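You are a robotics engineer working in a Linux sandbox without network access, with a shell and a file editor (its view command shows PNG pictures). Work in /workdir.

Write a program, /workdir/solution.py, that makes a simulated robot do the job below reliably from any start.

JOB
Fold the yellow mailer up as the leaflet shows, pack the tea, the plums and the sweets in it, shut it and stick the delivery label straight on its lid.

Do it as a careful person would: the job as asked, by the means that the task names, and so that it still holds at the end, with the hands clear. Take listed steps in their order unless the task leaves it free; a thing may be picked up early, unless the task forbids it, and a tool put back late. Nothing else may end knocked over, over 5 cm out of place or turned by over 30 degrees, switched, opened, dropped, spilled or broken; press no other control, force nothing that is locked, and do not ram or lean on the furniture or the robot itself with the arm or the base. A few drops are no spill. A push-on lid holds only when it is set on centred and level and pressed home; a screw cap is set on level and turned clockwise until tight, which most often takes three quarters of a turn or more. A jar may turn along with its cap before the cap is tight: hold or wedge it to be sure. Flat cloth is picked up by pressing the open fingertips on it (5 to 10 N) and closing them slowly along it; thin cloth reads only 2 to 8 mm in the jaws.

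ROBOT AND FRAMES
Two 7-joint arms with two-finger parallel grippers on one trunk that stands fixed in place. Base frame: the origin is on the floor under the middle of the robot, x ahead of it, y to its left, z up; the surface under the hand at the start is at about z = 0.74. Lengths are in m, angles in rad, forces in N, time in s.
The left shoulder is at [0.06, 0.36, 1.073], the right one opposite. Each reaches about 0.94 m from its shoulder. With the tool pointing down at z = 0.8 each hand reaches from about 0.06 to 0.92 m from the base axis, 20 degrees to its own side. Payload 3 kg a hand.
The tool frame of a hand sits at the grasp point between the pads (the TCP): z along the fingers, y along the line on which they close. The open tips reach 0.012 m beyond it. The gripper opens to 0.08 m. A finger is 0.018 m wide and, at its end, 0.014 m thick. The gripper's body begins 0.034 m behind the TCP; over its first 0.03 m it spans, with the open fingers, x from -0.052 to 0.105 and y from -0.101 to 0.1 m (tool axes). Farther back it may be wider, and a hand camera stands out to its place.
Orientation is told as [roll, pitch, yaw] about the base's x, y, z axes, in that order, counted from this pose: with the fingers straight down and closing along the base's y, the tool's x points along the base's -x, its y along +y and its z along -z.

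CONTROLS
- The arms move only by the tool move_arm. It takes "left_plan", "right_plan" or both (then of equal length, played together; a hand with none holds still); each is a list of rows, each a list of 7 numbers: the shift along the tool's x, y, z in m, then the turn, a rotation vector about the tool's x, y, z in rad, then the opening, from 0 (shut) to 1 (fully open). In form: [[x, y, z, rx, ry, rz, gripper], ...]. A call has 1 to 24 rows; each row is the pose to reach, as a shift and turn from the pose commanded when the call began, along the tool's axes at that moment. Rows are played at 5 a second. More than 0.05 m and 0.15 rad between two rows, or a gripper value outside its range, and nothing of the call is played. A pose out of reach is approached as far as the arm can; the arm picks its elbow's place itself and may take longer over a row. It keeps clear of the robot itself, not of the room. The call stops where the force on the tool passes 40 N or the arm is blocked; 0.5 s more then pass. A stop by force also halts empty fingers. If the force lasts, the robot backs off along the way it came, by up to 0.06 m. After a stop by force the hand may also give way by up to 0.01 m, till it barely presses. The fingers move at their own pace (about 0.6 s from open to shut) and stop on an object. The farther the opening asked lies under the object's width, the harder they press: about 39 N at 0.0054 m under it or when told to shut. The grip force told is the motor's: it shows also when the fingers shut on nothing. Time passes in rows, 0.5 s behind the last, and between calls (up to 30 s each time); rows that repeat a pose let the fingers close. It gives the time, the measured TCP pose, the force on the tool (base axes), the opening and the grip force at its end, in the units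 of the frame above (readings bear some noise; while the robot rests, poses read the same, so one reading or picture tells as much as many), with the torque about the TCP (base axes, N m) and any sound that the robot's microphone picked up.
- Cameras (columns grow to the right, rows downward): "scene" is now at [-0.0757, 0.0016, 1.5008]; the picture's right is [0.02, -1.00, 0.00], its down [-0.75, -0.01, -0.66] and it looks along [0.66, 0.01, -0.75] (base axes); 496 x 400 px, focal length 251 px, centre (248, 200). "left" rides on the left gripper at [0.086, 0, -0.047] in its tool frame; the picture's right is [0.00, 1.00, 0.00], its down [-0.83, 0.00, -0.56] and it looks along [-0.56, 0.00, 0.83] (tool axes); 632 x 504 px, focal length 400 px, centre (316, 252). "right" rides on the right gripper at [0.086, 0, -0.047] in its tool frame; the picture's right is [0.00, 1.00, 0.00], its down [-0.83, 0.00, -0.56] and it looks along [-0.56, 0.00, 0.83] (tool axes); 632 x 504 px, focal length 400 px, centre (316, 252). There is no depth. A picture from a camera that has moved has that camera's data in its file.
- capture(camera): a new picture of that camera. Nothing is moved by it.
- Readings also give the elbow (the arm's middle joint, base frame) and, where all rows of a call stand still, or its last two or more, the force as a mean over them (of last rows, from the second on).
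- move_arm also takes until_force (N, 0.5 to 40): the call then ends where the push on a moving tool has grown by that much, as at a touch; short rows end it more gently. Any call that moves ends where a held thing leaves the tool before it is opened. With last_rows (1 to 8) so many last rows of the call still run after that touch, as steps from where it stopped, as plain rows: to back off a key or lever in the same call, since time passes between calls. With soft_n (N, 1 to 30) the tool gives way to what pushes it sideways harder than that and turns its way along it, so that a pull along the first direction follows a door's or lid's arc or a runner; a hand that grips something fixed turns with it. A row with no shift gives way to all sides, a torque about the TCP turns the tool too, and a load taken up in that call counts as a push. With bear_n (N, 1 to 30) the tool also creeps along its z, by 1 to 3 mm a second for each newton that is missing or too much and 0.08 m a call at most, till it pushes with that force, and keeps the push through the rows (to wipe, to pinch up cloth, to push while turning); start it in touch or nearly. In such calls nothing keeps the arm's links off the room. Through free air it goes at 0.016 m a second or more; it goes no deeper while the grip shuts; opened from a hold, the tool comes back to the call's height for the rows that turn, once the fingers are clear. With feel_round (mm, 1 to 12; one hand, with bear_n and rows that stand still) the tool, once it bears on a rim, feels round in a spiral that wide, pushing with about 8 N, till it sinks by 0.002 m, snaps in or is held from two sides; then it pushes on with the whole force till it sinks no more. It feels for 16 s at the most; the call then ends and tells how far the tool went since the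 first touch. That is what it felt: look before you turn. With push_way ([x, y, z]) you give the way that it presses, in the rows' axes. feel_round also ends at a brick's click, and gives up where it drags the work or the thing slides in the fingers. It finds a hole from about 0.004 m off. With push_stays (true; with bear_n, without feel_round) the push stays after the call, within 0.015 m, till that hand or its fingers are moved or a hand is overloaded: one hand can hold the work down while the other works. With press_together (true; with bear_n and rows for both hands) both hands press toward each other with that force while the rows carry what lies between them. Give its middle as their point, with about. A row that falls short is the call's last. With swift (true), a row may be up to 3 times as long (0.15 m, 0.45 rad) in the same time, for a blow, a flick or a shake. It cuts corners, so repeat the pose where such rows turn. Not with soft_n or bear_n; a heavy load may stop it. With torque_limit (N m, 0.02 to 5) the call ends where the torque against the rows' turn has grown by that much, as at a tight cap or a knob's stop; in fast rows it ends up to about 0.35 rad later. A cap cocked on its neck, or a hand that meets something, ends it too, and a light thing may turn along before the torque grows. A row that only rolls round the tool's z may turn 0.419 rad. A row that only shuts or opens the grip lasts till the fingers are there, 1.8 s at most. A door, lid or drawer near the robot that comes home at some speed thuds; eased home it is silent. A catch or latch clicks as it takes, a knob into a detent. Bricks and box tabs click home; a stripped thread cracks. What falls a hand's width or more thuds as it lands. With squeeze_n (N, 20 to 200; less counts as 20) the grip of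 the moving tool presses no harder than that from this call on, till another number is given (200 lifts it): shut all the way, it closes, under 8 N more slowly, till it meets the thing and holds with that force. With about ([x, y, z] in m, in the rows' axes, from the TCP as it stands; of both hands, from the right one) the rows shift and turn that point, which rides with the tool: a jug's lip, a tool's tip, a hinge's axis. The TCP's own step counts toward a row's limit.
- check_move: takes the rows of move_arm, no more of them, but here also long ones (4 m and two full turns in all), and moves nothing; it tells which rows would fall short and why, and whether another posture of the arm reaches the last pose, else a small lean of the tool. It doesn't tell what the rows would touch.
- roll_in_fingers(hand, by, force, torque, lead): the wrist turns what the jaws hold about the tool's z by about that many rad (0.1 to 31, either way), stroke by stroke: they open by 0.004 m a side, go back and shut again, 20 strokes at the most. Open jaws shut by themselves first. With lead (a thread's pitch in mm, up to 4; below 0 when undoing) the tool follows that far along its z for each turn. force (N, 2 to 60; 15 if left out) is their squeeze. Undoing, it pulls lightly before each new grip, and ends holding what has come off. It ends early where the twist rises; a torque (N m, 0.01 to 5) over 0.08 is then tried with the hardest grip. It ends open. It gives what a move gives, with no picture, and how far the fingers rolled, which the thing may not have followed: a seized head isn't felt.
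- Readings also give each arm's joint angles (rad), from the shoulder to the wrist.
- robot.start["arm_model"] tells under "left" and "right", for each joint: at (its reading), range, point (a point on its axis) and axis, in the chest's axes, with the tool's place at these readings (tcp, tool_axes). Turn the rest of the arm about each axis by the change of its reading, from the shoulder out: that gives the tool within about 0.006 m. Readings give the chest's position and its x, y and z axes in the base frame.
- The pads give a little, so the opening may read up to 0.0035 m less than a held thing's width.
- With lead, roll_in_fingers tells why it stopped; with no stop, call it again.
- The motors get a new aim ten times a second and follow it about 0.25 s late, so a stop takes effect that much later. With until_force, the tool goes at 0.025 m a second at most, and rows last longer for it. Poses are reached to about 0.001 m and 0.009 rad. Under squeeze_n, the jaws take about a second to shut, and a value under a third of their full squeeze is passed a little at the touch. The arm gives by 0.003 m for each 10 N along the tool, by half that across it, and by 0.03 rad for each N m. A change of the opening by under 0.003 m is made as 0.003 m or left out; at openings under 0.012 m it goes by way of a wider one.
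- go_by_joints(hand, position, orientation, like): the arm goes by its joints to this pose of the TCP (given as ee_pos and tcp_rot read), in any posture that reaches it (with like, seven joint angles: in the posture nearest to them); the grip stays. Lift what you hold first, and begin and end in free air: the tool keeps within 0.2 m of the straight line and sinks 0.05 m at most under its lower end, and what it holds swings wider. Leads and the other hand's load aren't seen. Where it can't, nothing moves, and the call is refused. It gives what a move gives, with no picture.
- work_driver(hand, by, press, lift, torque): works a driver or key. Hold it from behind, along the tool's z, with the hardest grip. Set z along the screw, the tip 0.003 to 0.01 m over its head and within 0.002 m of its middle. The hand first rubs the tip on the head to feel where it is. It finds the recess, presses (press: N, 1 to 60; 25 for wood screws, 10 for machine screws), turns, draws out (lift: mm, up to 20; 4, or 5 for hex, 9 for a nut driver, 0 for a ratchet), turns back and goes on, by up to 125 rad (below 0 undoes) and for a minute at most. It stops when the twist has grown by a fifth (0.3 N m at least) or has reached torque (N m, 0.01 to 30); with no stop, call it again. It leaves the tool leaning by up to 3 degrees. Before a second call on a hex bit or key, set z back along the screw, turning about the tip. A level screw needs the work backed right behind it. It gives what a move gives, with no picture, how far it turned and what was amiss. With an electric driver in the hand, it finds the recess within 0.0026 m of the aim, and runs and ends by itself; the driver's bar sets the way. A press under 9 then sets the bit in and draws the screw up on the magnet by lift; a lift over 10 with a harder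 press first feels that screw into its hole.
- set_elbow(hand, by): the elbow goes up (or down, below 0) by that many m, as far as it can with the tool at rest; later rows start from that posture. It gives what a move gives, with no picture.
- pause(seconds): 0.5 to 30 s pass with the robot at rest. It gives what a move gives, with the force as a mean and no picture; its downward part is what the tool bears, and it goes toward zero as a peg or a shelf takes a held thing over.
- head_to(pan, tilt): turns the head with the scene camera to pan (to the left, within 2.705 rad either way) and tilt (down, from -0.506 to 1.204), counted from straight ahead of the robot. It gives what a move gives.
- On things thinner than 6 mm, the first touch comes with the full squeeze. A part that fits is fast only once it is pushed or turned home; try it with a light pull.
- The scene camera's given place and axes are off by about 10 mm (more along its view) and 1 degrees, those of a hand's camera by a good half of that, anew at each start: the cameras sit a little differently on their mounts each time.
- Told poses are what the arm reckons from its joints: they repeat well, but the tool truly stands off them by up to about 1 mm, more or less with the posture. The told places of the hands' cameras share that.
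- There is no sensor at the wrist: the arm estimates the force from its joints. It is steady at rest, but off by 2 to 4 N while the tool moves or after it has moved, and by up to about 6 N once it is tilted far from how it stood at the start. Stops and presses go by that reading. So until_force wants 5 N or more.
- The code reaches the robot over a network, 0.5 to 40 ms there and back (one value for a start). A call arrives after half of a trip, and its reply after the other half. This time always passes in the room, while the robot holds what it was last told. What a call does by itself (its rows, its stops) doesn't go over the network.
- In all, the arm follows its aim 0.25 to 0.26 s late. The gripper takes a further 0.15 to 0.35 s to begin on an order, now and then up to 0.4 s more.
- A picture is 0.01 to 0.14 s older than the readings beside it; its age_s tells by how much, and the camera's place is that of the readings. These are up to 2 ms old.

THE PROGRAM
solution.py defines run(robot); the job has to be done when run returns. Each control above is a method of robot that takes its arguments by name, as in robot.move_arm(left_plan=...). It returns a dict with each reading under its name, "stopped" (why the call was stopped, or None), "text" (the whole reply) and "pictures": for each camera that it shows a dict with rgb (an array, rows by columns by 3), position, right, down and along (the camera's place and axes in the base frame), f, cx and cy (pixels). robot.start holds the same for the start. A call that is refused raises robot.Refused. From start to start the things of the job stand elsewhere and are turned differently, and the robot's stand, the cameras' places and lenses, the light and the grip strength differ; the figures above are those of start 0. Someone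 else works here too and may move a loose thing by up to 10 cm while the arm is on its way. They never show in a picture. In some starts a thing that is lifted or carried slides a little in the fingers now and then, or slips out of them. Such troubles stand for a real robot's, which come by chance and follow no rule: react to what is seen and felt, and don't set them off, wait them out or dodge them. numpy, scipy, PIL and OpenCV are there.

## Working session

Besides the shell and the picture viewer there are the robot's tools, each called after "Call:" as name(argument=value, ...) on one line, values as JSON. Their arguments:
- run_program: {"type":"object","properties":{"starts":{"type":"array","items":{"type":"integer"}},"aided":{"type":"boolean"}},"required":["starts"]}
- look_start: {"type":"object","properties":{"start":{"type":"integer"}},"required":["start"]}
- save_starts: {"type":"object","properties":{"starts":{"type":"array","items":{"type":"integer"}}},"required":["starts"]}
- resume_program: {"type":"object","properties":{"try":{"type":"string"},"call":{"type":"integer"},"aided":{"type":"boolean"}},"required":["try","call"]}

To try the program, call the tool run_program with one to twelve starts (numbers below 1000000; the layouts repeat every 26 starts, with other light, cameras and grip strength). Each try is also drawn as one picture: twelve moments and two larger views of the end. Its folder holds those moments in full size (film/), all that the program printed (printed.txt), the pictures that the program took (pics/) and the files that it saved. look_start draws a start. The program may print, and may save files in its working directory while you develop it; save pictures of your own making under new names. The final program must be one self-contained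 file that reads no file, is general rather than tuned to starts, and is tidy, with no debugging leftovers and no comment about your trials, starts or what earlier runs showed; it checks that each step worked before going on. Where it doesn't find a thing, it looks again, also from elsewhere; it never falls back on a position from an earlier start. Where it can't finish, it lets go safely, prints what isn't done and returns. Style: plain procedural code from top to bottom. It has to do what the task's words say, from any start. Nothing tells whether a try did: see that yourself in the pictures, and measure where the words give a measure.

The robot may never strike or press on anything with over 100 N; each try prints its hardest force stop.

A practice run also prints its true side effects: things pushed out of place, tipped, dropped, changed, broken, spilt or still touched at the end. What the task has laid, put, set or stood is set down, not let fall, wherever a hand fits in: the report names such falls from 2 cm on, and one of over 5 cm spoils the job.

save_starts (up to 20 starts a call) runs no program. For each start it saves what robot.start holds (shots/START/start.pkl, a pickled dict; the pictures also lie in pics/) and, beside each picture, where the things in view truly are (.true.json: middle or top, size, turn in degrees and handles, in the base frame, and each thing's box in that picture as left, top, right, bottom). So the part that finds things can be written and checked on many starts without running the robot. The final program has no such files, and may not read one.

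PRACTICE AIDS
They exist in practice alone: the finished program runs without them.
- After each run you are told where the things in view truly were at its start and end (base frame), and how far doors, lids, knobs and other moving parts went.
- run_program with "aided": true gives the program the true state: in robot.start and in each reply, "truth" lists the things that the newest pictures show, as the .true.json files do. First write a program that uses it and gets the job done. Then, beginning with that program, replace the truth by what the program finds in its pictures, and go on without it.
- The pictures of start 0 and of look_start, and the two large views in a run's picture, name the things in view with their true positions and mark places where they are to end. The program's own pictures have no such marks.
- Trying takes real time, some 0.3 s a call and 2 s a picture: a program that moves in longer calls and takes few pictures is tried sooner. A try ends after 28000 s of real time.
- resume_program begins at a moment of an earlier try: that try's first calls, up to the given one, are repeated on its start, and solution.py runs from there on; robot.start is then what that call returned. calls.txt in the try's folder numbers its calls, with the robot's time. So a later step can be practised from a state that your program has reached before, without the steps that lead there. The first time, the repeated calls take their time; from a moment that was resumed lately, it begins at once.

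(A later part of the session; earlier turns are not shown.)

```bash
cd /workdir && sed -n 420,860p solution.py
```

```text
    for first, solid in zip(np.cumsum([0] + [len(s) for s in solids]), solids):
        if depth[first:first + len(solid)].min() < 0.02:
            continue
        hull = first + cv2.convexHull(pixels[first:first + len(solid)].astype(np.float32), returnPoints=False).ravel()
        hulls.append(hull)
        for a, b in zip(hull, np.roll(hull, -1)):
            count = int(np.linalg.norm(corners[a] - corners[b]) / 0.005) * (np.linalg.norm(pixels[a] - pixels[b]) > 2)
            pairs += [(a, b)] * count
            parts += list((np.arange(count) + 0.5) / max(count, 1))
    pairs, parts = np.array(pairs, int).reshape(-1, 2), np.array(parts)[:, None]

    def normals_of(a, b):
        along = pixels[b] - pixels[a]
        return along[:, ::-1] * vec(1, -1) / (np.linalg.norm(along, axis=1, keepdims=True) + 1e-9)

    normals = normals_of(*pairs.T)
    spots = project(view, corners[pairs[:, 0]] * (1 - parts) + corners[pairs[:, 1]] * parts, mount)[0]
    keep = ((spots > 4) & (spots < vec(*view['value'].shape[::-1]) - 5)).all(1)
    for hull in hulls:
        sides = normals_of(hull, np.roll(hull, -1))
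        for out in (0.3, 3.5):
            keep &= ((spots + out * normals) @ sides.T - (pixels[hull] * sides).sum(1)).max(1) > 0
    keep[keep] = ~view['hidden'][spots[keep, 1].astype(int), spots[keep, 0].astype(int)]
    return pairs[keep], parts[keep], normals[keep]


def find_edges(colour, spots, normals, reach):
    """How far out along each normal, within `reach` pixels, the colour ends; NaN where it doesn't."""
    taps = np.linspace(-1, 1, 33) * reach[:, None]
    profile = sample(colour, spots[:, None] + taps[..., None] * normals[:, None])
    high, low = profile.max(1, keepdims=True), profile.min(1, keepdims=True)
    profile = profile - (np.minimum(high, 1.2) + low) / 2
    ends = (profile[:, :-1] > 0) & (profile[:, 1:] <= 0) & (high - low > 0.45)
    crossing = taps[:, :-1] + np.diff(taps) * profile[:, :-1] / np.maximum(-np.diff(profile), 1e-6)
    crossing = np.where(ends, crossing, np.inf)
    best = crossing[np.arange(len(spots)), abs(crossing).argmin(1)]
    return np.where(np.isfinite(best), best, np.nan)


def fit_outline(views, colours, build, guess, spread, reaches=(0.012, 0.007, 0.004, 0.003, 0.003)):
    """Refines the values named in `spread`, which tells how far each may be off its guess.
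    Returns the values and, for each view, how many points of the outline were in sight and how many of them fit."""
    names, prior = list(spread), np.array(list(spread.values()))

    def values_at(change):
        return {**guess, **{name: guess.get(name, 0) + step for name, step in zip(names, change * prior)}}

    def mount_of(values, view):
        return world['mounts'][view['camera']] + [values.get((view['camera'], i), 0) for i in range(6)]

    def spots_of(values, samples):
        corners = np.vstack(build(values))
        return [project(view, corners[pairs[:, 0]] * (1 - parts) + corners[pairs[:, 1]] * parts, mount_of(values, view))
                for view, (pairs, parts, _) in zip(views, samples)]

    def outward(values, samples):
        return np.concatenate([(spots * s[2]).sum(1) for (spots, _), s in zip(spots_of(values, samples), samples)])

    change, counts = np.zeros(len(names)), []
    for reach in reaches:
        values = values_at(change)
        samples = [outline_samples(view, build(values), mount_of(values, view)) for view in views]
        gaps, noise = [], []
        for view, colour, (spots, depth), (_, _, normals) in zip(views, colours, spots_of(values, samples), samples):
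            gaps.append(find_edges(colour, spots, normals, reach * view['f'] / depth + 2) if len(spots) else depth)
            noise.append(np.hypot(0.5, 0.0006 * view['f'] / depth))
        counts = [(len(g), int((abs(g) < 2.5 * n).sum())) for g, n in zip(gaps, noise)]
        gaps, noise = np.concatenate(gaps), np.concatenate(noise)
        found, now = np.isfinite(gaps), outward(values, samples)
        slopes = np.array([outward(values_at(change + 0.01 * step), samples) - now for step in np.eye(len(names))]).T / 0.01
        slopes, gaps = (slopes / noise[:, None])[found], (gaps / noise)[found]
        step = np.zeros(len(names))
        for _ in range(6):
            weighted = slopes.T * 0.3 / (1 + ((gaps - slopes @ step) / (reach * 400)) ** 2)
            step = np.linalg.solve(weighted @ slopes + np.eye(len(names)), weighted @ gaps - change)
        change += step
    return values_at(change), np.array(counts)


def area_score(views, colours, build, centre):
    """Makes a function that tells how much of the colour, in square cm, a thing covers, less how much of other colours."""
    gains = []
    for view, colour in zip(views, colours):
        shrink = 2 if view['camera'] == 'scene' else 4
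        gain = np.where(colour > 0.5, np.where(view['table'], 1, 0.3 * (view['saturation'] < 0.85)), -1) * ~view['hidden']
        gain = cv2.resize(gain.astype(np.float32), [n // shrink for n in gain.shape[::-1]], interpolation=cv2.INTER_AREA)
        gains.append((view, shrink, gain * (100 * shrink * np.linalg.norm(view['position'] - centre) / view['f']) ** 2))

    def score(values):
        solids = build(values)
        return sum(gain[painted(view, solids, shrink)].sum() for view, shrink, gain in gains)

    return score


def climb(score, values, steps, rounds=3):
    """Changes one value at a time for as long as the score grows, in ever smaller steps."""
    best = score(values)
    for scale in 0.5 ** np.arange(rounds):
        for _ in range(12):
            before = best
            for name, step in steps.items():
                for sign in (1, -1):
                    trial = {**values, name: values[name] + sign * step * scale}
                    gain = score(trial)
                    if gain > best + 0.2:
                        values, best = trial, gain
                        break
            if best == before:
                break
    return values, best


def opened(mask, size):
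    """The mask without its parts that are thinner than `size` pixels."""
    return cv2.morphologyEx(mask.astype(np.uint8), cv2.MORPH_OPEN, np.ones((size, size)))


def blobs(mask, least):
    """The pixels of the mask's blobs of at least that size, the largest first."""
    count, labels, stats, _ = cv2.connectedComponentsWithStats(mask.astype(np.uint8))
    order = [i for i in 1 + np.argsort(-stats[1:, cv2.CC_STAT_AREA]) if stats[i, cv2.CC_STAT_AREA] >= least]
    return [np.argwhere(labels == i)[:, ::-1].astype(float) for i in order[:10]]


def from_above(view, image, xs, ys):
    """The picture laid out on the table, with x down its rows and y along its columns."""
    x, y = np.meshgrid(xs, ys, indexing='ij')
    return sample(image.astype(np.float32), project(view, np.dstack([x, y, np.full_like(x, TABLE)]))[0])


# ---------------------------------------------------------------- looking

DOUBT = 0.15            # square cm of better fit that each degree off the expected angle has to bring


def view_pose(side, tip=(0.24, -0.05, 0.25), camera=0, lean=(8, 0), place=None):
    """A pose beside the mailer, clear of its lid, from which the hand's camera sees it."""
    x, y, yaw = world['mailer'] if place is None else place
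    square = -90 * DEG + np.clip(wrap(yaw + 90 * DEG), -0.4, 0.4)
    return pose_at(side, tip, tool_axes(camera, lean), FULL, place=vec(np.clip(x, 0.47, world['edge'] + 0.28), y, square))


def park(side, place=None):
    """Takes a hand up and out to its view pose. At the table's edge the arm is cramped, so it swings there from straight above."""
    if world['doing'][side] == 'parked':
        return
    if world['doing'][side] != 'moving':
        draw_back(side)
    position, axes, width = aim(side)
    clear = position + UP * max(0, TABLE + 0.13 - position[2])
    beside = view_pose(side, (0.2 - 0.07 * axes[2, 2], -0.05, 0.2), place=place)[0]
    if position[0] < world['edge'] + 0.06 and world['folds']['back'] < 45:
        beside[:2] = position[:2]
    move_both({side: [(clear, axes, width), (beside, axes, FULL)]})
    swing(side, view_pose(side, place=place))
    world['doing'][side] = 'parked'


def park_both():
    for side in sorted(HAND, key=lambda side: world['doing'][side] != 'moving'):
        park(side)


def prepare_to_lean(side):
    """Where the mailer's end points at the right shoulder, that elbow goes in, so that the wrist stays bent as the hand leans."""
    if side > 0 and wrap(world['mailer'][2]) < -99 * DEG:
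        with suppress(Failed):
            swing(side, view_pose(side), RIGHT_ELBOW_IN)
        world['doing'][side] = 'parked'


def parked_views():
    return [take_view('scene')] + [take_view(HAND[side]) for side in HAND if world['doing'][side] == 'parked']


def look(*panels, held=False, expected=()):
    """Measures how far the named panels are folded and, unless a hand has held it in place, where the mailer stands.
    Of angles that fit the pictures equally well, those nearest to the `expected` ones are taken."""
    views = parked_views()
    guess = {**world['folds'], **dict(zip(panels, expected)), **values_of(world['mailer'])}
    values, fit = measure_mailer(views, guess, panels, 0 if held else 1)
    if fit < 0.7:
        values, fit = max((values, fit), measure_mailer(views, guess, panels, 4), key=lambda result: result[1])
    check(fit > 0.45, 'the mailer could not be made out')
    if not held:
        world['mailer'] = place_of(values)
    world['folds'].update({name: values[name] for name in panels})


def measure_mailer(views, guess, panels, stride):
    """Returns the place and angles that fit the views best, and the share of the outline that fits.
    `stride` tells how widely the place is searched."""
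    colours = [colour_map(view, 'mailer') for view in views]
    area = area_score(views, colours, mailer_solids, in_base((0, 0, 0)))
    expected = {name: guess[name] for name in panels}

    def score(values):
        return area(values) - DOUBT * sum(abs(values[name] - angle) for name, angle in expected.items())

    steps = {'x': 0.008, 'y': 0.008, 'yaw': 3} if stride else {}
    if stride > 1:
        guess = climb(score, guess, {name: step * stride for name, step in steps.items()})[0]
    for name in panels * max(stride, 1):
        guess = max(({**guess, name: angle} for angle in range(0, 37 if name == 'rock' else 131, 6)), key=score)
    guess = climb(score, guess, {**steps, **dict.fromkeys(panels, 6)})[0]
    spread = {'x': 0.01, 'y': 0.01, 'yaw': 3} if stride else {'x': 0.001, 'y': 0.001, 'yaw': 0.5}
    spread.update({name: 3 for name, angle in world['folds'].items() if angle > 5})
    spread.update(dict.fromkeys(panels, 8))
    values, counts = fit_outline(views, colours, mailer_solids, guess, spread)
    seams = [(view, seam_map(view)) for view in views if view['camera'] != 'scene']
    for name in panels:
        if name[0] in ('front ear', 'back ear', 'wing', 'inner') and seams:
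            trials = [{**values, name: angle} for angle in range(0, 131, 2)]
            values = max(trials, key=lambda trial: score(trial) + 80 * on_seam(seams, trial, name))
    return values, counts[:, 1].sum() / max(counts[:, 0].sum(), 1)


def on_seam(seams, values, name):
    """How well the cut edge of a flap lies on a line in the pictures."""
    outline = np.array(PANELS[name][3])
    edge = np.array([(*(a + (b - a) * part), HALF_CARD) for a, b in zip(outline, outline[1:])
                     for part in np.arange(0, 1, 0.002 / np.linalg.norm(b - a))])
    axes, shift = panel_places(values)[name]
    points = placed(edge @ axes.T + shift, place_of(values))
    return np.mean([sample(seam, project(view, points)[0][None]).mean() for view, seam in seams])


def find_table_edge(view):
    """The x at which the grey of the table top begins."""
    xs = np.arange(0.1, 0.7, 0.002)
    colour = np.percentile(from_above(view, view['saturation'], xs, np.arange(-0.45, 0.45, 0.01)), 30, axis=1)
    step = 10 + np.argmax([colour[i - 8:i].mean() - colour[i:i + 8].mean() - colour[i:i + 60].mean() for i in range(10, 220)])
    part = colour[step - 5:step + 7]
    top = part.argmax()
    return np.interp(-(part[top] + part[-1]) / 2, -np.minimum.accumulate(part[top:]), xs[step - 5 + top:step + 7])


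def find_blank(view):
    """Searches the scene picture for the flat blank."""
    colour = colour_map(view, 'mailer')
    spots = blobs(opened((colour > 0.5) & view['table'], 3), 300)
    check(spots, 'the mailer was not seen')
    middle = on_plane(view, spots[0]).mean(0)
    score = area_score([view], [colour], mailer_solids, middle)
    trials = [values_of(vec(*middle[:2] - 0.06 * way(yaw + 90), yaw * DEG)) for yaw in range(0, 360, 15)]
    trials = [climb(score, trial, {'x': 0.02, 'y': 0.02, 'yaw': 6}) for trial in sorted(trials, key=score)[-4:]]
    return max(trials, key=lambda trial: trial[1])[0]


def map_table(view):
    """Finds the bare parts of the table top, the foot of the leaflet and roughly the label on its feeder."""
    xs, ys = np.arange(0, 0.7, 0.005) + world['edge'], np.arange(-0.75, 0.75, 0.005)
    x, y = np.meshgrid(xs, ys, indexing='ij')
    value, saturation, hidden = (from_above(view, view[name], xs, ys) for name in ('value', 'saturation', 'hidden'))
    grey, light = (saturation < 0.25) & (hidden < 0.5), np.log(value + 0.01)
    terms = np.dstack([np.ones_like(x), x, y, x * y, y * y])
    bare = grey & (x < xs[84]) & (abs(y) < 0.55) & (abs(light) < 0.5)
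    for limit in (0.25, 0.15, 0.1, 0.07):
        excess = light - terms @ np.linalg.lstsq(terms[bare], light[bare], rcond=None)[0]
        bare &= abs(excess) < limit

    def points_of(cells):
        return np.c_[xs[cells[:, 1].astype(int)], ys[cells[:, 0].astype(int)]]

    roomy = cv2.erode((grey & (abs(excess) < 0.25)).astype(np.uint8), np.ones((21, 21)), borderValue=0) > 0
    world['bare'] = np.c_[x[roomy], y[roomy]][::7]
    printed = grey & (excess > 0.08) & (from_above(view, seam_map(view), xs, ys) > 0.12) & (x > xs[70]) & (abs(y) < 0.52)
    leaflet = blobs(cv2.morphologyEx(opened(printed, 2), cv2.MORPH_CLOSE, np.ones((5, 5))), 200)
    dark = (excess < -0.45) & (saturation < 0.5) & (hidden < 0.5)
    feeder = blobs(opened(dark & (abs(y) < 0.68) & (x > xs[6]) & (x < xs[124]), 5), 150)
    check(leaflet and feeder, 'the leaflet or the label feeder was not seen')
    foot = points_of(leaflet[0])
    world['leaflet'] = np.array([(foot[foot[:, 1] == column, 0].min(), column) for column in np.unique(foot[:, 1])])
    middle = points_of(feeder[0]).mean(0)
    world['label'] = vec(*on_plane(view, project(view, vec(*middle, TABLE))[0], FEEDER[2] * 0.7)[:2] - vec(0.02, 0), -90 * DEG)


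def survey():
    """Finds the table and the things on it, and learns from views of the flat blank how the cameras sit on their mounts."""
    keep_reply(world['robot'].head_to(pan=0.0, tilt=0.85))
    move_both({side: [(vec(0.45, -0.3 * side, TABLE + 0.42), tool_axes(-90 * side), FULL)] for side in HAND})
    world['edge'] = find_table_edge(take_view('scene'))
    views = [take_view(camera) for camera in CAMERAS]
    guess = find_blank(views[0])
    world['mailer'] = place_of(guess)
    for stand in [((0.19, -0.10, 0.27), -80, (22, -5)), ((0.2, 0.02, 0.21), 35, (10, 0)), ()]:
        stop = move_both({side: [view_pose(side, *stand)] for side in HAND})
        check(not stop, stop)
        views += [take_view(HAND[side]) for side in HAND]
    world['doing'] = dict.fromkeys(HAND, 'parked')
    colours = [colour_map(view, 'mailer') for view in views]
    score = area_score(views[1:], colours[1:], mailer_solids, in_base((0, 0, 0)))
    guess = climb(score, guess, {'x': 0.01, 'y': 0.01, 'yaw': 2})[0]
    spread = {'x': 0.02, 'y': 0.02, 'yaw': 3, **{(camera, i): 0.015 for camera in CAMERAS for i in range(6)}}
    values, counts = fit_outline(views, colours, mailer_solids, guess, spread, (0.025, 0.02, 0.012, 0.007, 0.004, 0.003, 0.003))
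    check((counts[:, 1] > 0.6 * counts[:, 0]).all(), 'the views of the blank do not agree')
    for camera in CAMERAS:
        world['mounts'][camera] += [values[camera, i] for i in range(6)]
    world['mailer'], world['edge'] = place_of(values), find_table_edge(views[0])
    map_table(views[0])
    for name in CARTONS:
        world['cartons'][name] = find_carton(name, views[:1])
        if world['cartons'][name] is None:
            seek_carton(name)
    find_label()
    park_both()


def find_carton(name, views, low=0.0):
    """The place of a carton whose underside is `low` over the table, by the view in which it shows largest."""
    def solids(values):
        return [placed(block(CARTONS[name], low), place_of(values))]

    found, left_end = [], max(0.66, world['bare'][:, 1].max() + 0.05)
    for view in views:
        patches = cv2.morphologyEx((colour_map(view, name) > 0.55).astype(np.uint8), cv2.MORPH_CLOSE, np.ones((3, 3)))
        for pixels in blobs(opened(patches & ~view['hidden'], 2 if view['camera'] == 'scene' else 7), 25):
            hull = cv2.convexHull(pixels.astype(np.int32))
            outline = on_plane(view, hull[:, 0].astype(float), low + 0.015)[:, :2].astype(np.float32)
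            (x, y), size, _ = cv2.minAreaRect(outline)
            if 0.02 < min(size) < 0.09 and 0.045 < max(size) < 0.125 and 0 < x - world['edge'] < 0.6 and -0.66 < y < left_end:
                found.append((len(pixels), view, hull, x, y))
    if not found:
        return None
    _, view, hull, x, y = max(found, key=lambda entry: entry[0])
    colour = cv2.fillConvexPoly(np.zeros_like(view['value']), hull, 1)
    score = area_score([{**view, 'table': True}], [colour], solids, vec(x, y, TABLE))
    guess = max(({'x': x, 'y': y, 'yaw': yaw} for yaw in range(0, 180, 10)), key=score)
    guess = climb(score, guess, {'x': 0.004, 'y': 0.004, 'yaw': 5})[0]
    return place_of(fit_outline([view], [cv2.blur(colour, (3, 3))], solids, guess, {'x': 0.005, 'y': 0.005, 'yaw': 8})[0])


def label_solids(values):
    return [placed(block(LABEL, FEEDER[2]), place_of(values))]


def find_label():
    """The right hand looks at the label on its feeder; the label's y points from its free end toward the feeder."""
    for _ in range(3):
        x, y, _ = world['label']
        move(1, (vec(x - 0.03, y, TABLE + 0.22), tool_axes(180), FULL))
        view = take_view('right')
        ground = on_plane(view, pixel_grid(view), FEEDER[2])[..., :2]
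        near = (np.linalg.norm(ground - (x, y), axis=2) < 0.13) & ~view['hidden']
        dark = blobs(opened(near & (view['value'] < 0.65) & (view['saturation'] < 0.5), 7), 3000)
        if not dark:
            continue
        feeder = cv2.fillConvexPoly(np.zeros_like(view['value']), cv2.convexHull(np.vstack(dark).astype(np.int32)), 1) > 0
        white = np.percentile(view['value'][feeder], 93)
        colour = np.clip((view['value'] / white - 0.6) / 0.4, 0, 1).astype(np.float32)
        paper = cv2.morphologyEx(((colour > 0.55) & feeder).astype(np.uint8), cv2.MORPH_CLOSE, np.ones((11, 11)))
        for pixels in blobs(opened(paper, 25), 3000)[:1]:
            middle, size, angle = cv2.minAreaRect(on_plane(view, pixels, FEEDER[2])[:, :2].astype(np.float32))
            yaw = angle + 90 * (size[0] > size[1])
            yaw += 180 * ((on_plane(view, np.vstack(dark), FEEDER[2])[:, :2].mean(0) - middle) @ way(yaw + 90) < 0)
            guess, spread = {'x': middle[0], 'y': middle[1], 'yaw': wrap(yaw, 360)}, {'x': 0.005, 'y': 0.005, 'yaw': 5}
            values, counts = fit_outline([view], [colour], label_solids, guess, spread, (0.004, 0.003, 0.002))
            world['label'] = place_of(values)
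            if counts[0, 1] > max(30, 0.8 * counts[0, 0]) and np.linalg.norm(world['label'][:2] - (x, y)) < 0.05:
                return
    raise Failed('the label was not seen')


# ---------------------------------------------------------------- making room
# A zone is a list of rectangles (left, right, front, back) in the mailer's frame.

BLANK = [(-0.23, 0.23, -0.06, 0.06), (-0.15, 0.15, -0.12, 0.225), (-0.085, 0.085, 0.2, 0.287)]
TRAY = [(-0.23, 0.23, -0.06, 0.06), (-0.15, 0.15, -0.12, 0.175)]
LOW_WORK = TRAY + [(-0.31, 0.31, -0.04, 0.05)]
HIGH_WORK = TRAY + [(-0.385, 0.385, -0.07, 0.05), (-0.35, 0.35, -0.09, 0.1), (-0.27, 0.27, -0.125, 0.175)]
SHOULDERS = {side: vec(0.06, -0.36 * side) for side in HAND}
OVERHANG = 0.02         # of the front wall, while the first creases are made


def wing_zones(side):
    """The zones that low and high things have to keep out of while that hand raises the back wall."""
    def beside(reach, front, back):
        return (*sorted([0, reach * side]), front, back)

    low = BLANK + [beside(0.19, 0.15, 0.25), beside(-0.31, -0.04, 0.05)]
    return low, low + [beside(0.3, 0, 0.19), beside(0.26, 0, 0.31), beside(0.21, -0.16, 0), beside(-0.26, -0.11, 0.11)]


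def feeder_points():
    """Points round the feeder and the label that sticks out of it."""
    body = [(x, FEEDER_BEHIND + y, 0) for x in (-0.06, 0, 0.06) for y in (-0.06, 0, 0.06)]
    return placed(np.vstack([body, block(LABEL)[:2]]), world['label'])[:, :2]


def room(points, places, zone):
    """How far each point lies outside the zone at each of the places; below 0 inside."""
    offset = np.reshape(points, (1, -1, 2)) - np.reshape(places, (-1, 1, 3))[..., :2]
    yaw = np.reshape(places, (-1, 3))[:, 2:]
    x = offset[..., 0] * np.cos(yaw) + offset[..., 1] * np.sin(yaw)
    y = offset[..., 1] * np.cos(yaw) - offset[..., 0] * np.sin(yaw)
    gaps = []
    for left, right, front, back in zone:
        across, along = np.maximum(left - x, x - right), np.maximum(front - y, y - back)
        gaps.append(np.hypot(np.maximum(across, 0), np.maximum(along, 0)) + np.minimum(np.maximum(across, along), 0))
    return np.min(gaps, 0)


def room_outside(zones, points):
    """How far each point lies outside all of the zones, each of which is given with its places."""
    return np.min([room(points, places, zone).min(0) for places, zone in zones], 0)


def crowding(places, low, high):
    """For each place, a cost for how near the feeder, the leaflet and the robot are, and the room left to each carton."""
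    stand = [(0.14, y) for y in np.arange(-0.2, 0.21, 0.05)]
    fixed = np.vstack([feeder_points(), world['leaflet'][::4], world['leaflet'][-1:], stand])
    gap = room(fixed, places, high).min(1)
    cost = 300 * np.maximum(0.012 - gap, 0) + 25 * np.maximum(0.04 - gap, 0)
    return cost, room([place[:2] for place in world['cartons'].values()], places, low)


def place_cost(places, low, high, best_x):
    """A cost for working at each of the places: what is in the way, and how far it is from where the arms work best."""
    cost, cartons = crowding(places, low, high)
    return cost + 0.4 * (cartons < 0.055).sum(1) + (((places - vec(best_x, 0, -90 * DEG)) / vec(0.07, 0.25, 0.45)) ** 2).sum(1)


def reach(side, places, x, y):
    """How far the point (x, y) of that hand's half lies from its shoulder at each of the places."""
    return room(SHOULDERS[side], places, [(side * x, side * x, y, y)])[:, 0]


def reach_cost(places):
    """A cost for each place at which a hand would fold too near its shoulder or too far from it."""
    return sum(30 * np.maximum(0.45 - reach(side, places, 0.07, -0.07), 0)
               + 60 * np.maximum(0.36 - reach(side, places, 0.24, -0.05), 0)
               + 150 * np.maximum(reach(side, places, 0.02, 0.09) - 0.78, 0)
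               + 60 * np.maximum(reach(side, places, 0.4, 0.06) - 0.725, 0) for side in HAND)


def route(start, goal, bow=(0, 0), turns=0):
    """Places from start to goal, along a line that is bent aside by `bow`."""
    change = vec(*(goal - start)[:2], wrap(goal[2] - start[2]) + 2 * np.pi * turns)
    return np.array([start + change * part + vec(*bow, 0) * np.sin(np.pi * part) for part in np.linspace(0, 1, 25)])
```

```bash
cd /workdir && sed -n 860,1300p solution.py
```

```text
def route_cost(places):
    cost, cartons = crowding(places, BLANK, BLANK)
    length = np.linalg.norm(np.diff(places * vec(1, 1, 0.2), axis=0), axis=1).sum()
    off_table = max(world['edge'] + 0.09 - places[:, 0].min(), 0)
    return cost.max() + 0.2 * cost.mean() + 0.4 * (cartons.min(0) < 0.055).sum() + 3 * length + 200 * off_table


def best_route(goal):
    """The cheapest way for the flat blank to `goal`, and its cost."""
    start = world['mailer']
    turn = wrap(goal[2] - start[2])
    routes = [route(start, goal, (x, y), turns) for x in (-0.05, 0, 0.05) for y in (-0.1, -0.05, 0, 0.05, 0.1)
              for turns in [0] + [-np.sign(turn)] * int(abs(turn) > 2)]
    costs = [route_cost(places) for places in routes]
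    return routes[int(np.argmin(costs))], min(costs)


def choose_places():
    """Chooses where and by which hand the blank is creased at the table's edge, where and by which hand its back wall is raised,
    and where the rest is done."""
    places = np.array([(x, y, yaw * DEG) for x in np.arange(max(0.42, world['edge'] + 0.1), 0.6, 0.015)
                       for y in np.arange(-0.2, 0.35, 0.02) for yaw in range(-114, -65, 6)])
    work_cost = place_cost(places, LOW_WORK, HIGH_WORK, 0.54) + reach_cost(places)
    endings = []
    for side in HAND:
        wing_cost = place_cost(places, *wing_zones(side), 0.49) + 150 * np.maximum(reach(side, places, 0.16, 0.3) - 0.8, 0)
        for work in (work_cost.argmin(), (work_cost + wing_cost).argmin()):
            apart = np.linalg.norm((places - places[work]) * vec(1, 1, 0.2), axis=1)
            cost = work_cost[work] + wing_cost + 3 * apart + 0.4 * (apart > 0)
            endings.append((cost.min(), side, places[cost.argmin()], places[work]))
    plans = []
    for side in HAND:
        for y in np.arange(0, 0.27, 0.03) * side:
            edge = vec(world['edge'] + 0.119 - OVERHANG, y, -90 * DEG)
            first = best_route(edge)[1] + ((abs(y) - 0.07) / 0.2) ** 2
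            plans += [(first + route_cost(route(edge, wing)) + cost + 0.3 * (sweeper != side), side, edge, sweeper, wing, work)
                      for cost, sweeper, wing, work in endings]
    best = min(plans, key=lambda plan: plan[0])
    world.update(zip(['edge hand', 'edge place', 'wing hand', 'wing place', 'work place'], best[1:]))


# ---------------------------------------------------------------- folding
# Poses are written for the right hand on the right half and mirrored by `side`.

def press_card(side, point, axes, width, force, doing='pressing', slant=0.0):
    """Pins the card to the table with both finger tips."""
    x, y = point
    tipped = max(0.1 - y, 0) * np.sin(world['folds']['rock'] * DEG)
    move(side, pose_at(side, (x, y, 0.10), axes, width), pose_at(side, (x, y, 0.025 + tipped), axes, width))
    resync(side)
    move(side, pose_at(side, (x, y, 0.012), axes, width), step=0.004)
    check(feel(side, pose_at(side, (x, y, -0.003), axes, width), step=0.001), 'the card was not felt')
    bear_down(side, force, doing, slant)
    world['folds']['rock'] = 0


def hold_flap(side):
    if world['doing'][side] != 'holding the flap':
        press_card(side, (0.18, 0), tool_axes(0, (18, 0)), FULL, 25, 'holding the flap')


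def drag_mailer(goal):
    """Slides the flat blank toward `goal` under the finger tips of both hands, which keep aside from the feeder."""
    start = world['mailer']
    change = vec(*(goal - start)[:2], wrap(goal[2] - start[2]))
    line = way(-90 - (start[2] + change[2] / 2) / DEG)
    axes = {side: tool_axes(-90 * side, (8, -10 * side)) for side in HAND}

    def contact(side, aside):
        return vec(0, 0.015) + (side * 0.11 - aside) * line

    def cramped(aside):
        track = np.array([placed(vec(*contact(1, aside), 0), start + change * part)[:2] for part in (0, 0.4, 0.8, 1.15)])
        gap = np.linalg.norm((track - vec(0, 0.085))[:, None] - feeder_points(), axis=2).min()
        return max(0.075 - gap, 0) + 0.1 * aside + (room(contact(-1, aside), vec(0, 0, 0), BLANK)[0, 0] > -0.015)

    aside = min((0, 0.02, 0.04, 0.06), key=cramped)

    def tips(side, part):
        return placed(vec(*contact(side, aside), 0), start + change * part)

    def above(side, height):
        return tips(side, 0) + UP * (TIP + height), axes[side], 0

    stop = move_both({side: [above(side, 0.09), above(side, 0.025)] for side in HAND})
    check(not stop, stop)
    for side in HAND:
        resync(side)
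        move(side, above(side, 0.010), step=0.005)
        check(feel(side, above(side, -0.002)), 'the blank was not felt')
    low = {side: aim(side)[0] - UP * 0.0028 - tips(side, 0) for side in HAND}
    count = int(max(np.linalg.norm(tips(side, 1.15) - tips(side, 0)) for side in HAND) / 0.006) + 2
    move_both({side: [(low[side] + tips(side, part), axes[side], 0) for part in [0, 0, *np.linspace(0, 1.15, count)]]
               for side in HAND}, ease=False)
    world['mailer'] = goal
    move_both({side: [shifted(aim(side), UP * 0.01), shifted(aim(side), UP * 0.09)] for side in HAND})
    park_both()
    look('rock')


def bring_to_edge():
    """Drags the blank till its front wall overhangs the table's edge."""
    goal = world['edge place']
    for _ in range(16):
        overhang = world['edge'] - in_base([(-0.08, -0.119, 0), (0.08, -0.119, 0)])[:, 0]
        if abs(overhang - OVERHANG).max() < 0.008 and abs(world['mailer'][1] - goal[1]) < 0.025:
            return
        places = best_route(goal)[0]
        clear_way(places)
        ahead = places - places[0]
        straight = ahead[-1, :2] * np.linspace(0, 1, len(ahead))[:, None]
        beyond = (abs(ahead[:, 2]) > 35 * DEG) | (np.linalg.norm(ahead[:, :2], axis=1) > 0.13)
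        beyond[9:] |= abs(ahead[:, :2] - straight).max() > 0.01
        drag_mailer(places[max(np.append(beyond, True).argmax() - 1, 1)])
    raise Failed('the blank could not be brought to the edge of the table')


def pinch_front_wall(side, angle, x=0.06):
    """Holds the mailer by its front wall, which then stands at `angle`."""
    axes = turned(vec(90 - angle, 0, 0) * DEG) @ tool_axes(0, (15, 0))
    grip = vec(x, -0.058, HALF_CARD) + 0.036 * vec(0, -way(angle)[0], way(angle)[1])
    move(side, *[pose_at(side, grip - axes[:, 2] * back + UP * up, axes, 0.06) for back, up in [(0.055, 0.02), (0.035, 0)]])
    resync(side)
    move(side, pose_at(side, grip, axes, 0.06), step=0.01)
    set_width(side, 0, squeeze_n=60)
    check(0.001 < reading(side, 'opening') < 0.008, 'the front wall was not gripped')


def let_go(side, width=0.04, height=0.06):
    set_width(side, width)
    move(side, shifted(aim(side), -aim(side)[1][:, 2] * height), step=0.02)
    resync(side)


def lift_front_edge(side, x, crease, angles, spare, dwell):
    """A pad gets under the overhanging front edge and carries it round the crease at y = `crease`."""
    reach = 0.119 + crease

    def at(angle, gap=0.0):
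        lean = np.interp(angle, [0, 15, 55, 75], [22, 28, 28, 15])
        width = np.interp(angle, [45, 80], [FULL, 0.03])
        slope = max(angle, 90 - lean)
        edge = vec(0, crease, HALF_CARD) + reach * vec(0, -way(angle)[0], way(angle)[1])
        edge -= HALF_CARD * vec(0, way(angle)[1], way(angle)[0])
        tip = edge + 0.014 * vec(0, way(slope)[0], -way(slope)[1]) - gap * vec(0, *way(lean))
        return pose_at(side, tip + vec(x, 0, 0), tool_axes(0, (8, -lean)), width, (0, width / 2, TIP))

    start = at(angles[0], 0.008)
    move(side, shifted(start, UP * 0.10), shifted(start, -start[1][:, 2] * 0.03))
    resync(side)
    move(side, start, at(angles[0]), step=0.006)
    move_in_stages(side, [at(angle) for angle in angles], (10, 19), ease=False)
    wait(dwell)
    back = [at(angle) for angle in angles[::-1] if angle > spare]
    move(side, *back, at(spare, 0.01), shifted(at(spare, 0.02), UP * 0.04), step=0.015, ease=False)
    resync(side)


def wing_stroke(side, rest, top):
    """Poses in which the right hand's rear pad carries the lid wing round the back crease."""
    stroke = []
    for angle in np.concatenate([np.arange(rest, rest + 24, 3), np.arange(rest + 24, top + 1, 4)]):
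        bent = {'back': angle, 'lid': 7 * min(1, (angle - rest) / 24)}
        axes, shift = panel_places(bent)['wing', 1]
        edge, slope = axes @ vec(0.108, 0.217, 0) + shift, angle + bent['lid']
        ramp = np.interp(slope, [35, 60], [20, 0])
        lean = np.interp(slope, [15, 60, 100], [12, 25, 35])
        bearing = np.interp(slope, [35, 80], [71, 90])
        tool = tool_axes(bearing - 90, ramp * way(bearing) + vec(lean, 0))
        point = edge - 0.018 * vec(0, *way(max(slope, 90 - ramp)))
        width = np.interp(slope, [45, 90], [FULL, 0.04])
        stroke.append((pose_at(side, point, tool, width, (0, -width / 2, TIP)), bent))
    return stroke


def sweep_wing(side, rest, top, dwell):
    """Gets a pad behind the lid's wing, carries the back wall round from `rest` to `top` and eases it back."""
    path = [pose for pose, _ in wing_stroke(side, rest, top)]
    frame = about_z(world['mailer'][2])
    back, out = frame @ vec(side * 0.004, 0.012, 0), frame @ vec(side * 0.07, 0, 0)
    move(side, shifted(path[0], back + out + UP * 0.06), shifted(path[0], back + out))
    resync(side)
    move(side, shifted(path[0], back), path[0], step=0.01)
    move_in_stages(side, path, (10, 20), ease=False)
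    wait(dwell)
    move(side, *path[-2:10:-2], shifted(path[11], back), shifted(path[11], back + out))
    resync(side)


def slide_mailer(goal):
    """Slides the mailer to `goal` by its front wall; the other hand then holds it down there."""
    side = world['edge hand']
    park(side)
    pinch_front_wall(side, world['folds']['front'], 0.075)
    park(-side, goal)
    start, held = world['mailer'], aim(side)
    turn = about_z(wrap(goal[2] - start[2]))
    move(side, (vec(*goal[:2], 0) + turn @ (held[0] - vec(*start[:2], 0)) + UP * 0.001, turn @ held[1], 0), step=0.012)
    world['mailer'] = goal
    look()
    hold_flap(-side)
    let_go(side)
    park(side)
    look('front')
    check(np.linalg.norm((world['mailer'] - goal) * vec(1, 1, 0.2)) < 0.025, 'the mailer did not slide along')


def crease_back_wall():
    """Gives the back crease a first bend at the table's edge, so that the lid stands off the table."""
    side = world['edge hand']
    bring_to_edge()
    press_card(-side, (0.06, 0.072), tool_axes(-90, (0, 35)), 0.05, 22)
    lift_front_edge(side, 0.03, 0.058, np.arange(0, 55, 2), 8, 5)
    park_both()
    look('back', 'rock')
    check(world['folds']['back'] > 12, 'the back crease did not take')


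def raise_front_wall():
    """Raises the front wall at the table's edge and slides the mailer back onto the table."""
    side, folds = world['edge hand'], world['folds']
    if folds['front'] < 55:
        bring_to_edge()
    press_card(-side, (0.055, -0.002), tool_axes(-90, (0, 23)), 0.06, 27, slant=0.25)
    look()
    if folds['front'] < 55:
        lift_front_edge(side, 0.075, -0.058, np.concatenate([np.arange(0, 24, 3), np.arange(24, 135, 6)]), 55, 12)
        park(side)
        look('front')
        check(folds['front'] > 55, 'the front wall did not stay up')
    slide_mailer(world['wing place'])


def raise_back_wall():
    """Bends the back wall well past upright, and slides the mailer to where the rest is done."""
    side, folds = world['wing hand'], world['folds']
    if folds['back'] < 55:
        hold_flap(-side)
        park(side)
        sweep_wing(side, folds['back'] + 2, 130, 12)
        park(side)
        look('back', 'lid')
        check(folds['back'] > 55, 'the back wall did not stay up')
    if np.linalg.norm((world['mailer'] - world['work place']) * vec(1, 1, 0.2)) > 0.012:
        park_both()
        slide_mailer(world['work place'])


def ear_place(end, wall, ear, radius, height):
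    """Point on an ear's outer face at `height` along the wall, and that face's outward normal; end is -1 at the front."""
    up = vec(0, end * way(wall)[0], way(wall)[1])
    inward = vec(0, -end * way(wall)[1], way(wall)[0])
    along = vec(way(ear)[0], 0, 0) + inward * way(ear)[1]
    normal = vec(way(ear)[1], 0, 0) - inward * way(ear)[0]
    return vec(0.095, end * 0.058, HALF_CARD) + up * height + along * radius + normal * HALF_CARD, normal


def ear_stroke(side, end, rest):
    """Poses that sweep an ear round to its wall, which gives way as it is pushed.
    At the back the hand swings round with the ear, so that its body keeps clear of the lid."""
    stroke = []
    knots = [-20, 10, 50, 70, 90, 110, 140, 170]
    for ear in [-25] + list(range(0, 161, 10)):
        wall = rest + np.interp(ear, [-25, 0, 20, 50, 90, 150], [0, 4, 14, 12, 4, -4])
        if end > 0:
            camera = np.interp(ear, knots, [-10, -10, -35, -48, -62, -75, -90, -90])
            lean = (np.interp(ear, knots, [38, 36, 34, 26, 16, 8, 0, 0]), np.interp(ear, knots, [-6, 0, 0, 0, -2, -3, -8, -10]))
            width, tip = np.interp(ear, knots, [0.08, 0.08, 0.07, 0.05, 0.04, 0.04, 0.04, 0.04]), 0.028
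        else:
            camera, lean = 0, (0, -8)
            width, tip = np.interp(ear, [30, 80, 100], [0.04, 0.022, 0.012]), np.interp(ear, [30, 70], [0.022, 0.029])
        height = np.interp(ear, [40, 90], [0.04, 0.03])
        point, normal = ear_place(end, wall, ear, np.interp(ear, [0, 90, 150], [0.042, 0.036, 0.038]), height)
        point[2] = tip
        axes = tool_axes(camera, lean)
        facing = np.clip(3 * axes.T @ -unit(normal * vec(1, 1, 0)), -1, 1)
        spot = (0.009 * facing[0], -width / 2 if end > 0 else width / 2 + 0.014 * max(0, facing[1]), TIP)
        stroke.append((pose_at(side, point, axes, width, spot), wall, ear))
    return stroke


def fold_ear(side, end, rest):
    """Sweeps an ear round to its wall, which stands at `rest`, and eases it back."""
    path = [pose for pose, _, _ in ear_stroke(side, end, rest)]
    out = about_z(world['mailer'][2]) @ vec(side * 0.06, 0, 0)
    move(side, shifted(path[0], out + UP * 0.06), shifted(path[0], out * (end > 0) + UP * 0.02), path[0])
    resync(side)
    move_in_stages(side, path, (5, 11), step=0.01)
    if side > 0:
        wait(0.7)       # ears that splay out would wedge the first side flap down
    move(side, *path[-2:7:-1], shifted(path[8], out / 3 + UP * 0.02), shifted(path[8], out + UP * 0.07), step=0.02)


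def fold_ears(side):
    """Folds the two ears of one side in while the other hand holds its side flap down."""
    ears = {1: ('back ear', side), -1: ('front ear', side)}
    if world['doing'][-side] != 'holding the flap':
        park_both()
        hold_flap(-side)
        look()
    prepare_to_lean(side)
    for end, ear in ears.items():
        if world['folds'][ear] < 70:
            move(side, pose_at(side, (0.22, 0.06 * end, 0.12), tool_axes(0, (15 + 15 * end, 0)), FULL))
            fold_ear(side, end, 72)
    park(side)
    look('front', 'back', *ears.values(), expected=(63, 63, 82, 82))
    check(min(world['folds'][ear] for ear in ears.values()) > 70, 'an ear sprang back')


def flap_pose(side, x, z, lean, width, back=0.0, y=-0.008):
    """The outer finger's pad, `back` from its tip, at (x, z); the fingers close across the side wall."""
    return pose_at(side, (x, y, z), tool_axes(-90, (lean, 0)), width, (0, -width / 2, TIP - back))


def turned_pose(pose, point, rotvec):
    """A pose turned about a line; both are given in the mailer's frame."""
    turn, centre = turned(about_z(world['mailer'][2]) @ rotvec), in_base(point)
    return centre + turn @ (pose[0] - centre), turn @ pose[1], pose[2]


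def gripped_flap(side, outer, inner, width=0.0):
    """The fingers on the inner wall, with the outer and the inner wall at these angles to the table."""
    x, z = vec(0.098, HALF_CARD) + 0.061 * way(outer) + 0.007 * way(outer + 10) + 0.033 * way(inner)
    return pose_at(side, (x, -0.015, z), tool_axes(-90, (90 - inner, 0)), width)


def lift_flap(side, foot):
    """The other hand, which grips the front wall, tips the mailer about x = -`foot`, so that a pad gets under the flap.
    The flap is then carried up till it lies between the fingers."""
    def under(angle, gap=0.0):
        x, z = vec(0.098 + gap, HALF_CARD) + 0.129 * way(angle) + HALF_CARD * way(angle - 90)
        return flap_pose(side, x, z, np.interp(angle, [18, 42], [25, 38]), np.interp(angle, [27, 42], [FULL, 0.03]), 0.02, -0.015)

    level = aim(-side)
    move(-side, turned_pose(level, (-side * foot, 0, 0), vec(0, -side * 0.033 / (0.2275 + foot), 0)), step=0.004, turn=0.02)
    start = under(13, 0.012)
    move(side, shifted(start, UP * 0.09), shifted(start, -start[1][:, 2] * 0.03))
    resync(side)
    move(side, start, under(13), step=0.006)
    move(-side, shifted(level, -UP * 0.001), step=0.004, turn=0.02)
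    move(side, *[under(angle) for angle in range(15, 43, 3)], ease=False)
    move(side, gripped_flap(side, 28, 50, 0.016), step=0.004, turn=0.03)


def bend_flap(side, start):
    """Pinches the inner wall, which stands at the angles `start`, and creases it inward; then it creases the outer wall."""
    def bend(*corners):
        steps = [vec(*a) + (vec(*b) - a) * part for a, b in zip(corners, corners[1:]) for part in (0.25, 0.5, 0.75, 1)]
        move(side, *[gripped_flap(side, *angles) for angles in steps], ease=False)

    set_width(side, 0)
    check(0.001 < reading(side, 'opening') < 0.008, 'the side flap was not gripped')
    bend(start, (52, 62), (76, 82))
    bend((76, 82), (50, 56), (28, 50))
    bend((28, 50), (16, 58), (12, 82), (12, 108))
    wait(4)
    bend((12, 108), (45, 110), (76, 114))
    wait(5)
    bend((76, 114), (44, 92))
    let_go(side, 0.03, 0.05)


def raise_side_wall(side, foot):
    """Takes the side flap between the fingers, as it lies or stands, and creases it."""
    outer = world['folds']['outer', side]
    start = outer, outer + world['folds']['inner', side]
    if start[1] < 45:
        lift_flap(side, foot)
        start = 28, 50
    else:
        grip = gripped_flap(side, *start, 0.05)
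        move(side, shifted(grip, -grip[1][:, 2] * 0.06 + UP * 0.03), shifted(grip, -grip[1][:, 2] * 0.04))
        resync(side)
        move(side, grip, step=0.01)
    bend_flap(side, start)


def half_level(side, width):
    """A pose halfway between the view pose and those in which the hand lies level."""
    return pose_at(side, (0.23, -0.04, 0.18), tool_axes(-90, (40, 0)), width)


def ear_hold_pose(side, height, width, x=0.102, y=0.0):
    """A hand lying nearly level, the sides of its finger tips on the top edges of both ears."""
    return pose_at(side, (x, y, height), tool_axes(180, (78, 0)), width, (-0.009, 0, 0.003))


def draw_walls_upright(side):
    """Bears on the two ears of one side and shuts the fingers, which draws the front and back walls upright."""
    move(side, half_level(side, FULL), ear_hold_pose(side, 0.125, FULL, 0.16), ear_hold_pose(side, 0.085, FULL, 0.135))
    resync(side)
    for y, widths in [(0.004, [FULL, 0.07, 0.06, 0.05, 0.04]), (0, [FULL, 0.07, 0.06, 0.05, 0.04, 0.047])]:
        move(side, shifted(aim(side), UP * (TABLE + 0.085 - aim(side)[0][2])), step=0.01)
        move(side, ear_hold_pose(side, 0.072, FULL, y=y), step=0.015)
        check(feel(side, ear_hold_pose(side, 0.052, FULL, y=y), step=0.001), 'the ears were not felt')
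        top = spot_now(side, (-0.009, 0, 0.003))[2]
        for index, width in enumerate(widths):
            done = min(index / 4, 1)
            pose = ear_hold_pose(side, top - 0.006 - 0.0062 * done, width, 0.102 - 0.0035 * done, y * (1 - done))
            move(side, pose, pose)
        if y:
            wait(3)
    bear_down(side, 22)
    look('front', 'back', expected=(89, 89))
    check(min(world['folds']['front'], world['folds']['back']) > 83, 'the walls were not drawn upright')


def roll_side_wall(side):
    """The inner finger carries the inner wall round and down while the outer finger holds the outer wall upright.
    Where the inner wall leans in already, the fingers come in lower."""
    def through(*corners, **options):
        move(side, *[flap_pose(side, *corner) for corner in corners], **options)

    low, high = (0.04, 0.04) if world['folds']['inner', side] > 58 else (0.058, 0.071)
    through((0.25, 0.12, 30, 0.06), (0.248, low, 30, 0.06))
    resync(side)
    through((0.227, low, 30, 0.06), (0.18, high, 30, 0.06), (0.135, high, 30, 0.06), step=0.008)
    through((0.128, 0.046, 34, 0.06), (0.113, 0.044, 34, 0.06), step=0.005, turn=0.07, until_force=13)
    through((0.0985, 0.047, 30, 0.045), step=0.005, turn=0.07)
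    through((0.0985, 0.048, 0, 0.04), step=0.005, turn=0.07)
    through((0.0985, 0.039, 0, 0.034), (0.0985, 0.03, 0, 0.025), step=0.004)
    through((0.1005, 0.026, 0, 0.018), step=0.002)


def seat_tabs(side, firmness):
    """Pinches the double wall flat, keeps the inner pad against it and presses the ridge with the palm till the tabs click."""
    def straddle(x, z, width=0.02):
        return pose_at(side, (x, -0.008, z), tool_axes(-90), width)

    def press(x, force):
        move(side, straddle(x, 0.012), step=0.0012)
        lack = np.clip((force - reading(side, 'force')[2]) * GIVE, 0, 0.005)
        move(side, *[straddle(x, 0.012 - lack)] * 4, step=0.0008)

    middle, world['heard'] = 0.094, ''
    move(side, straddle(middle, 0.021, 0.018), step=0.002)
    move(side, straddle(middle, 0.011, 0.018), step=0.0012)
    for push in firmness + vec(0, 0.0008, 0.0016, -0.001, 0.002):
```

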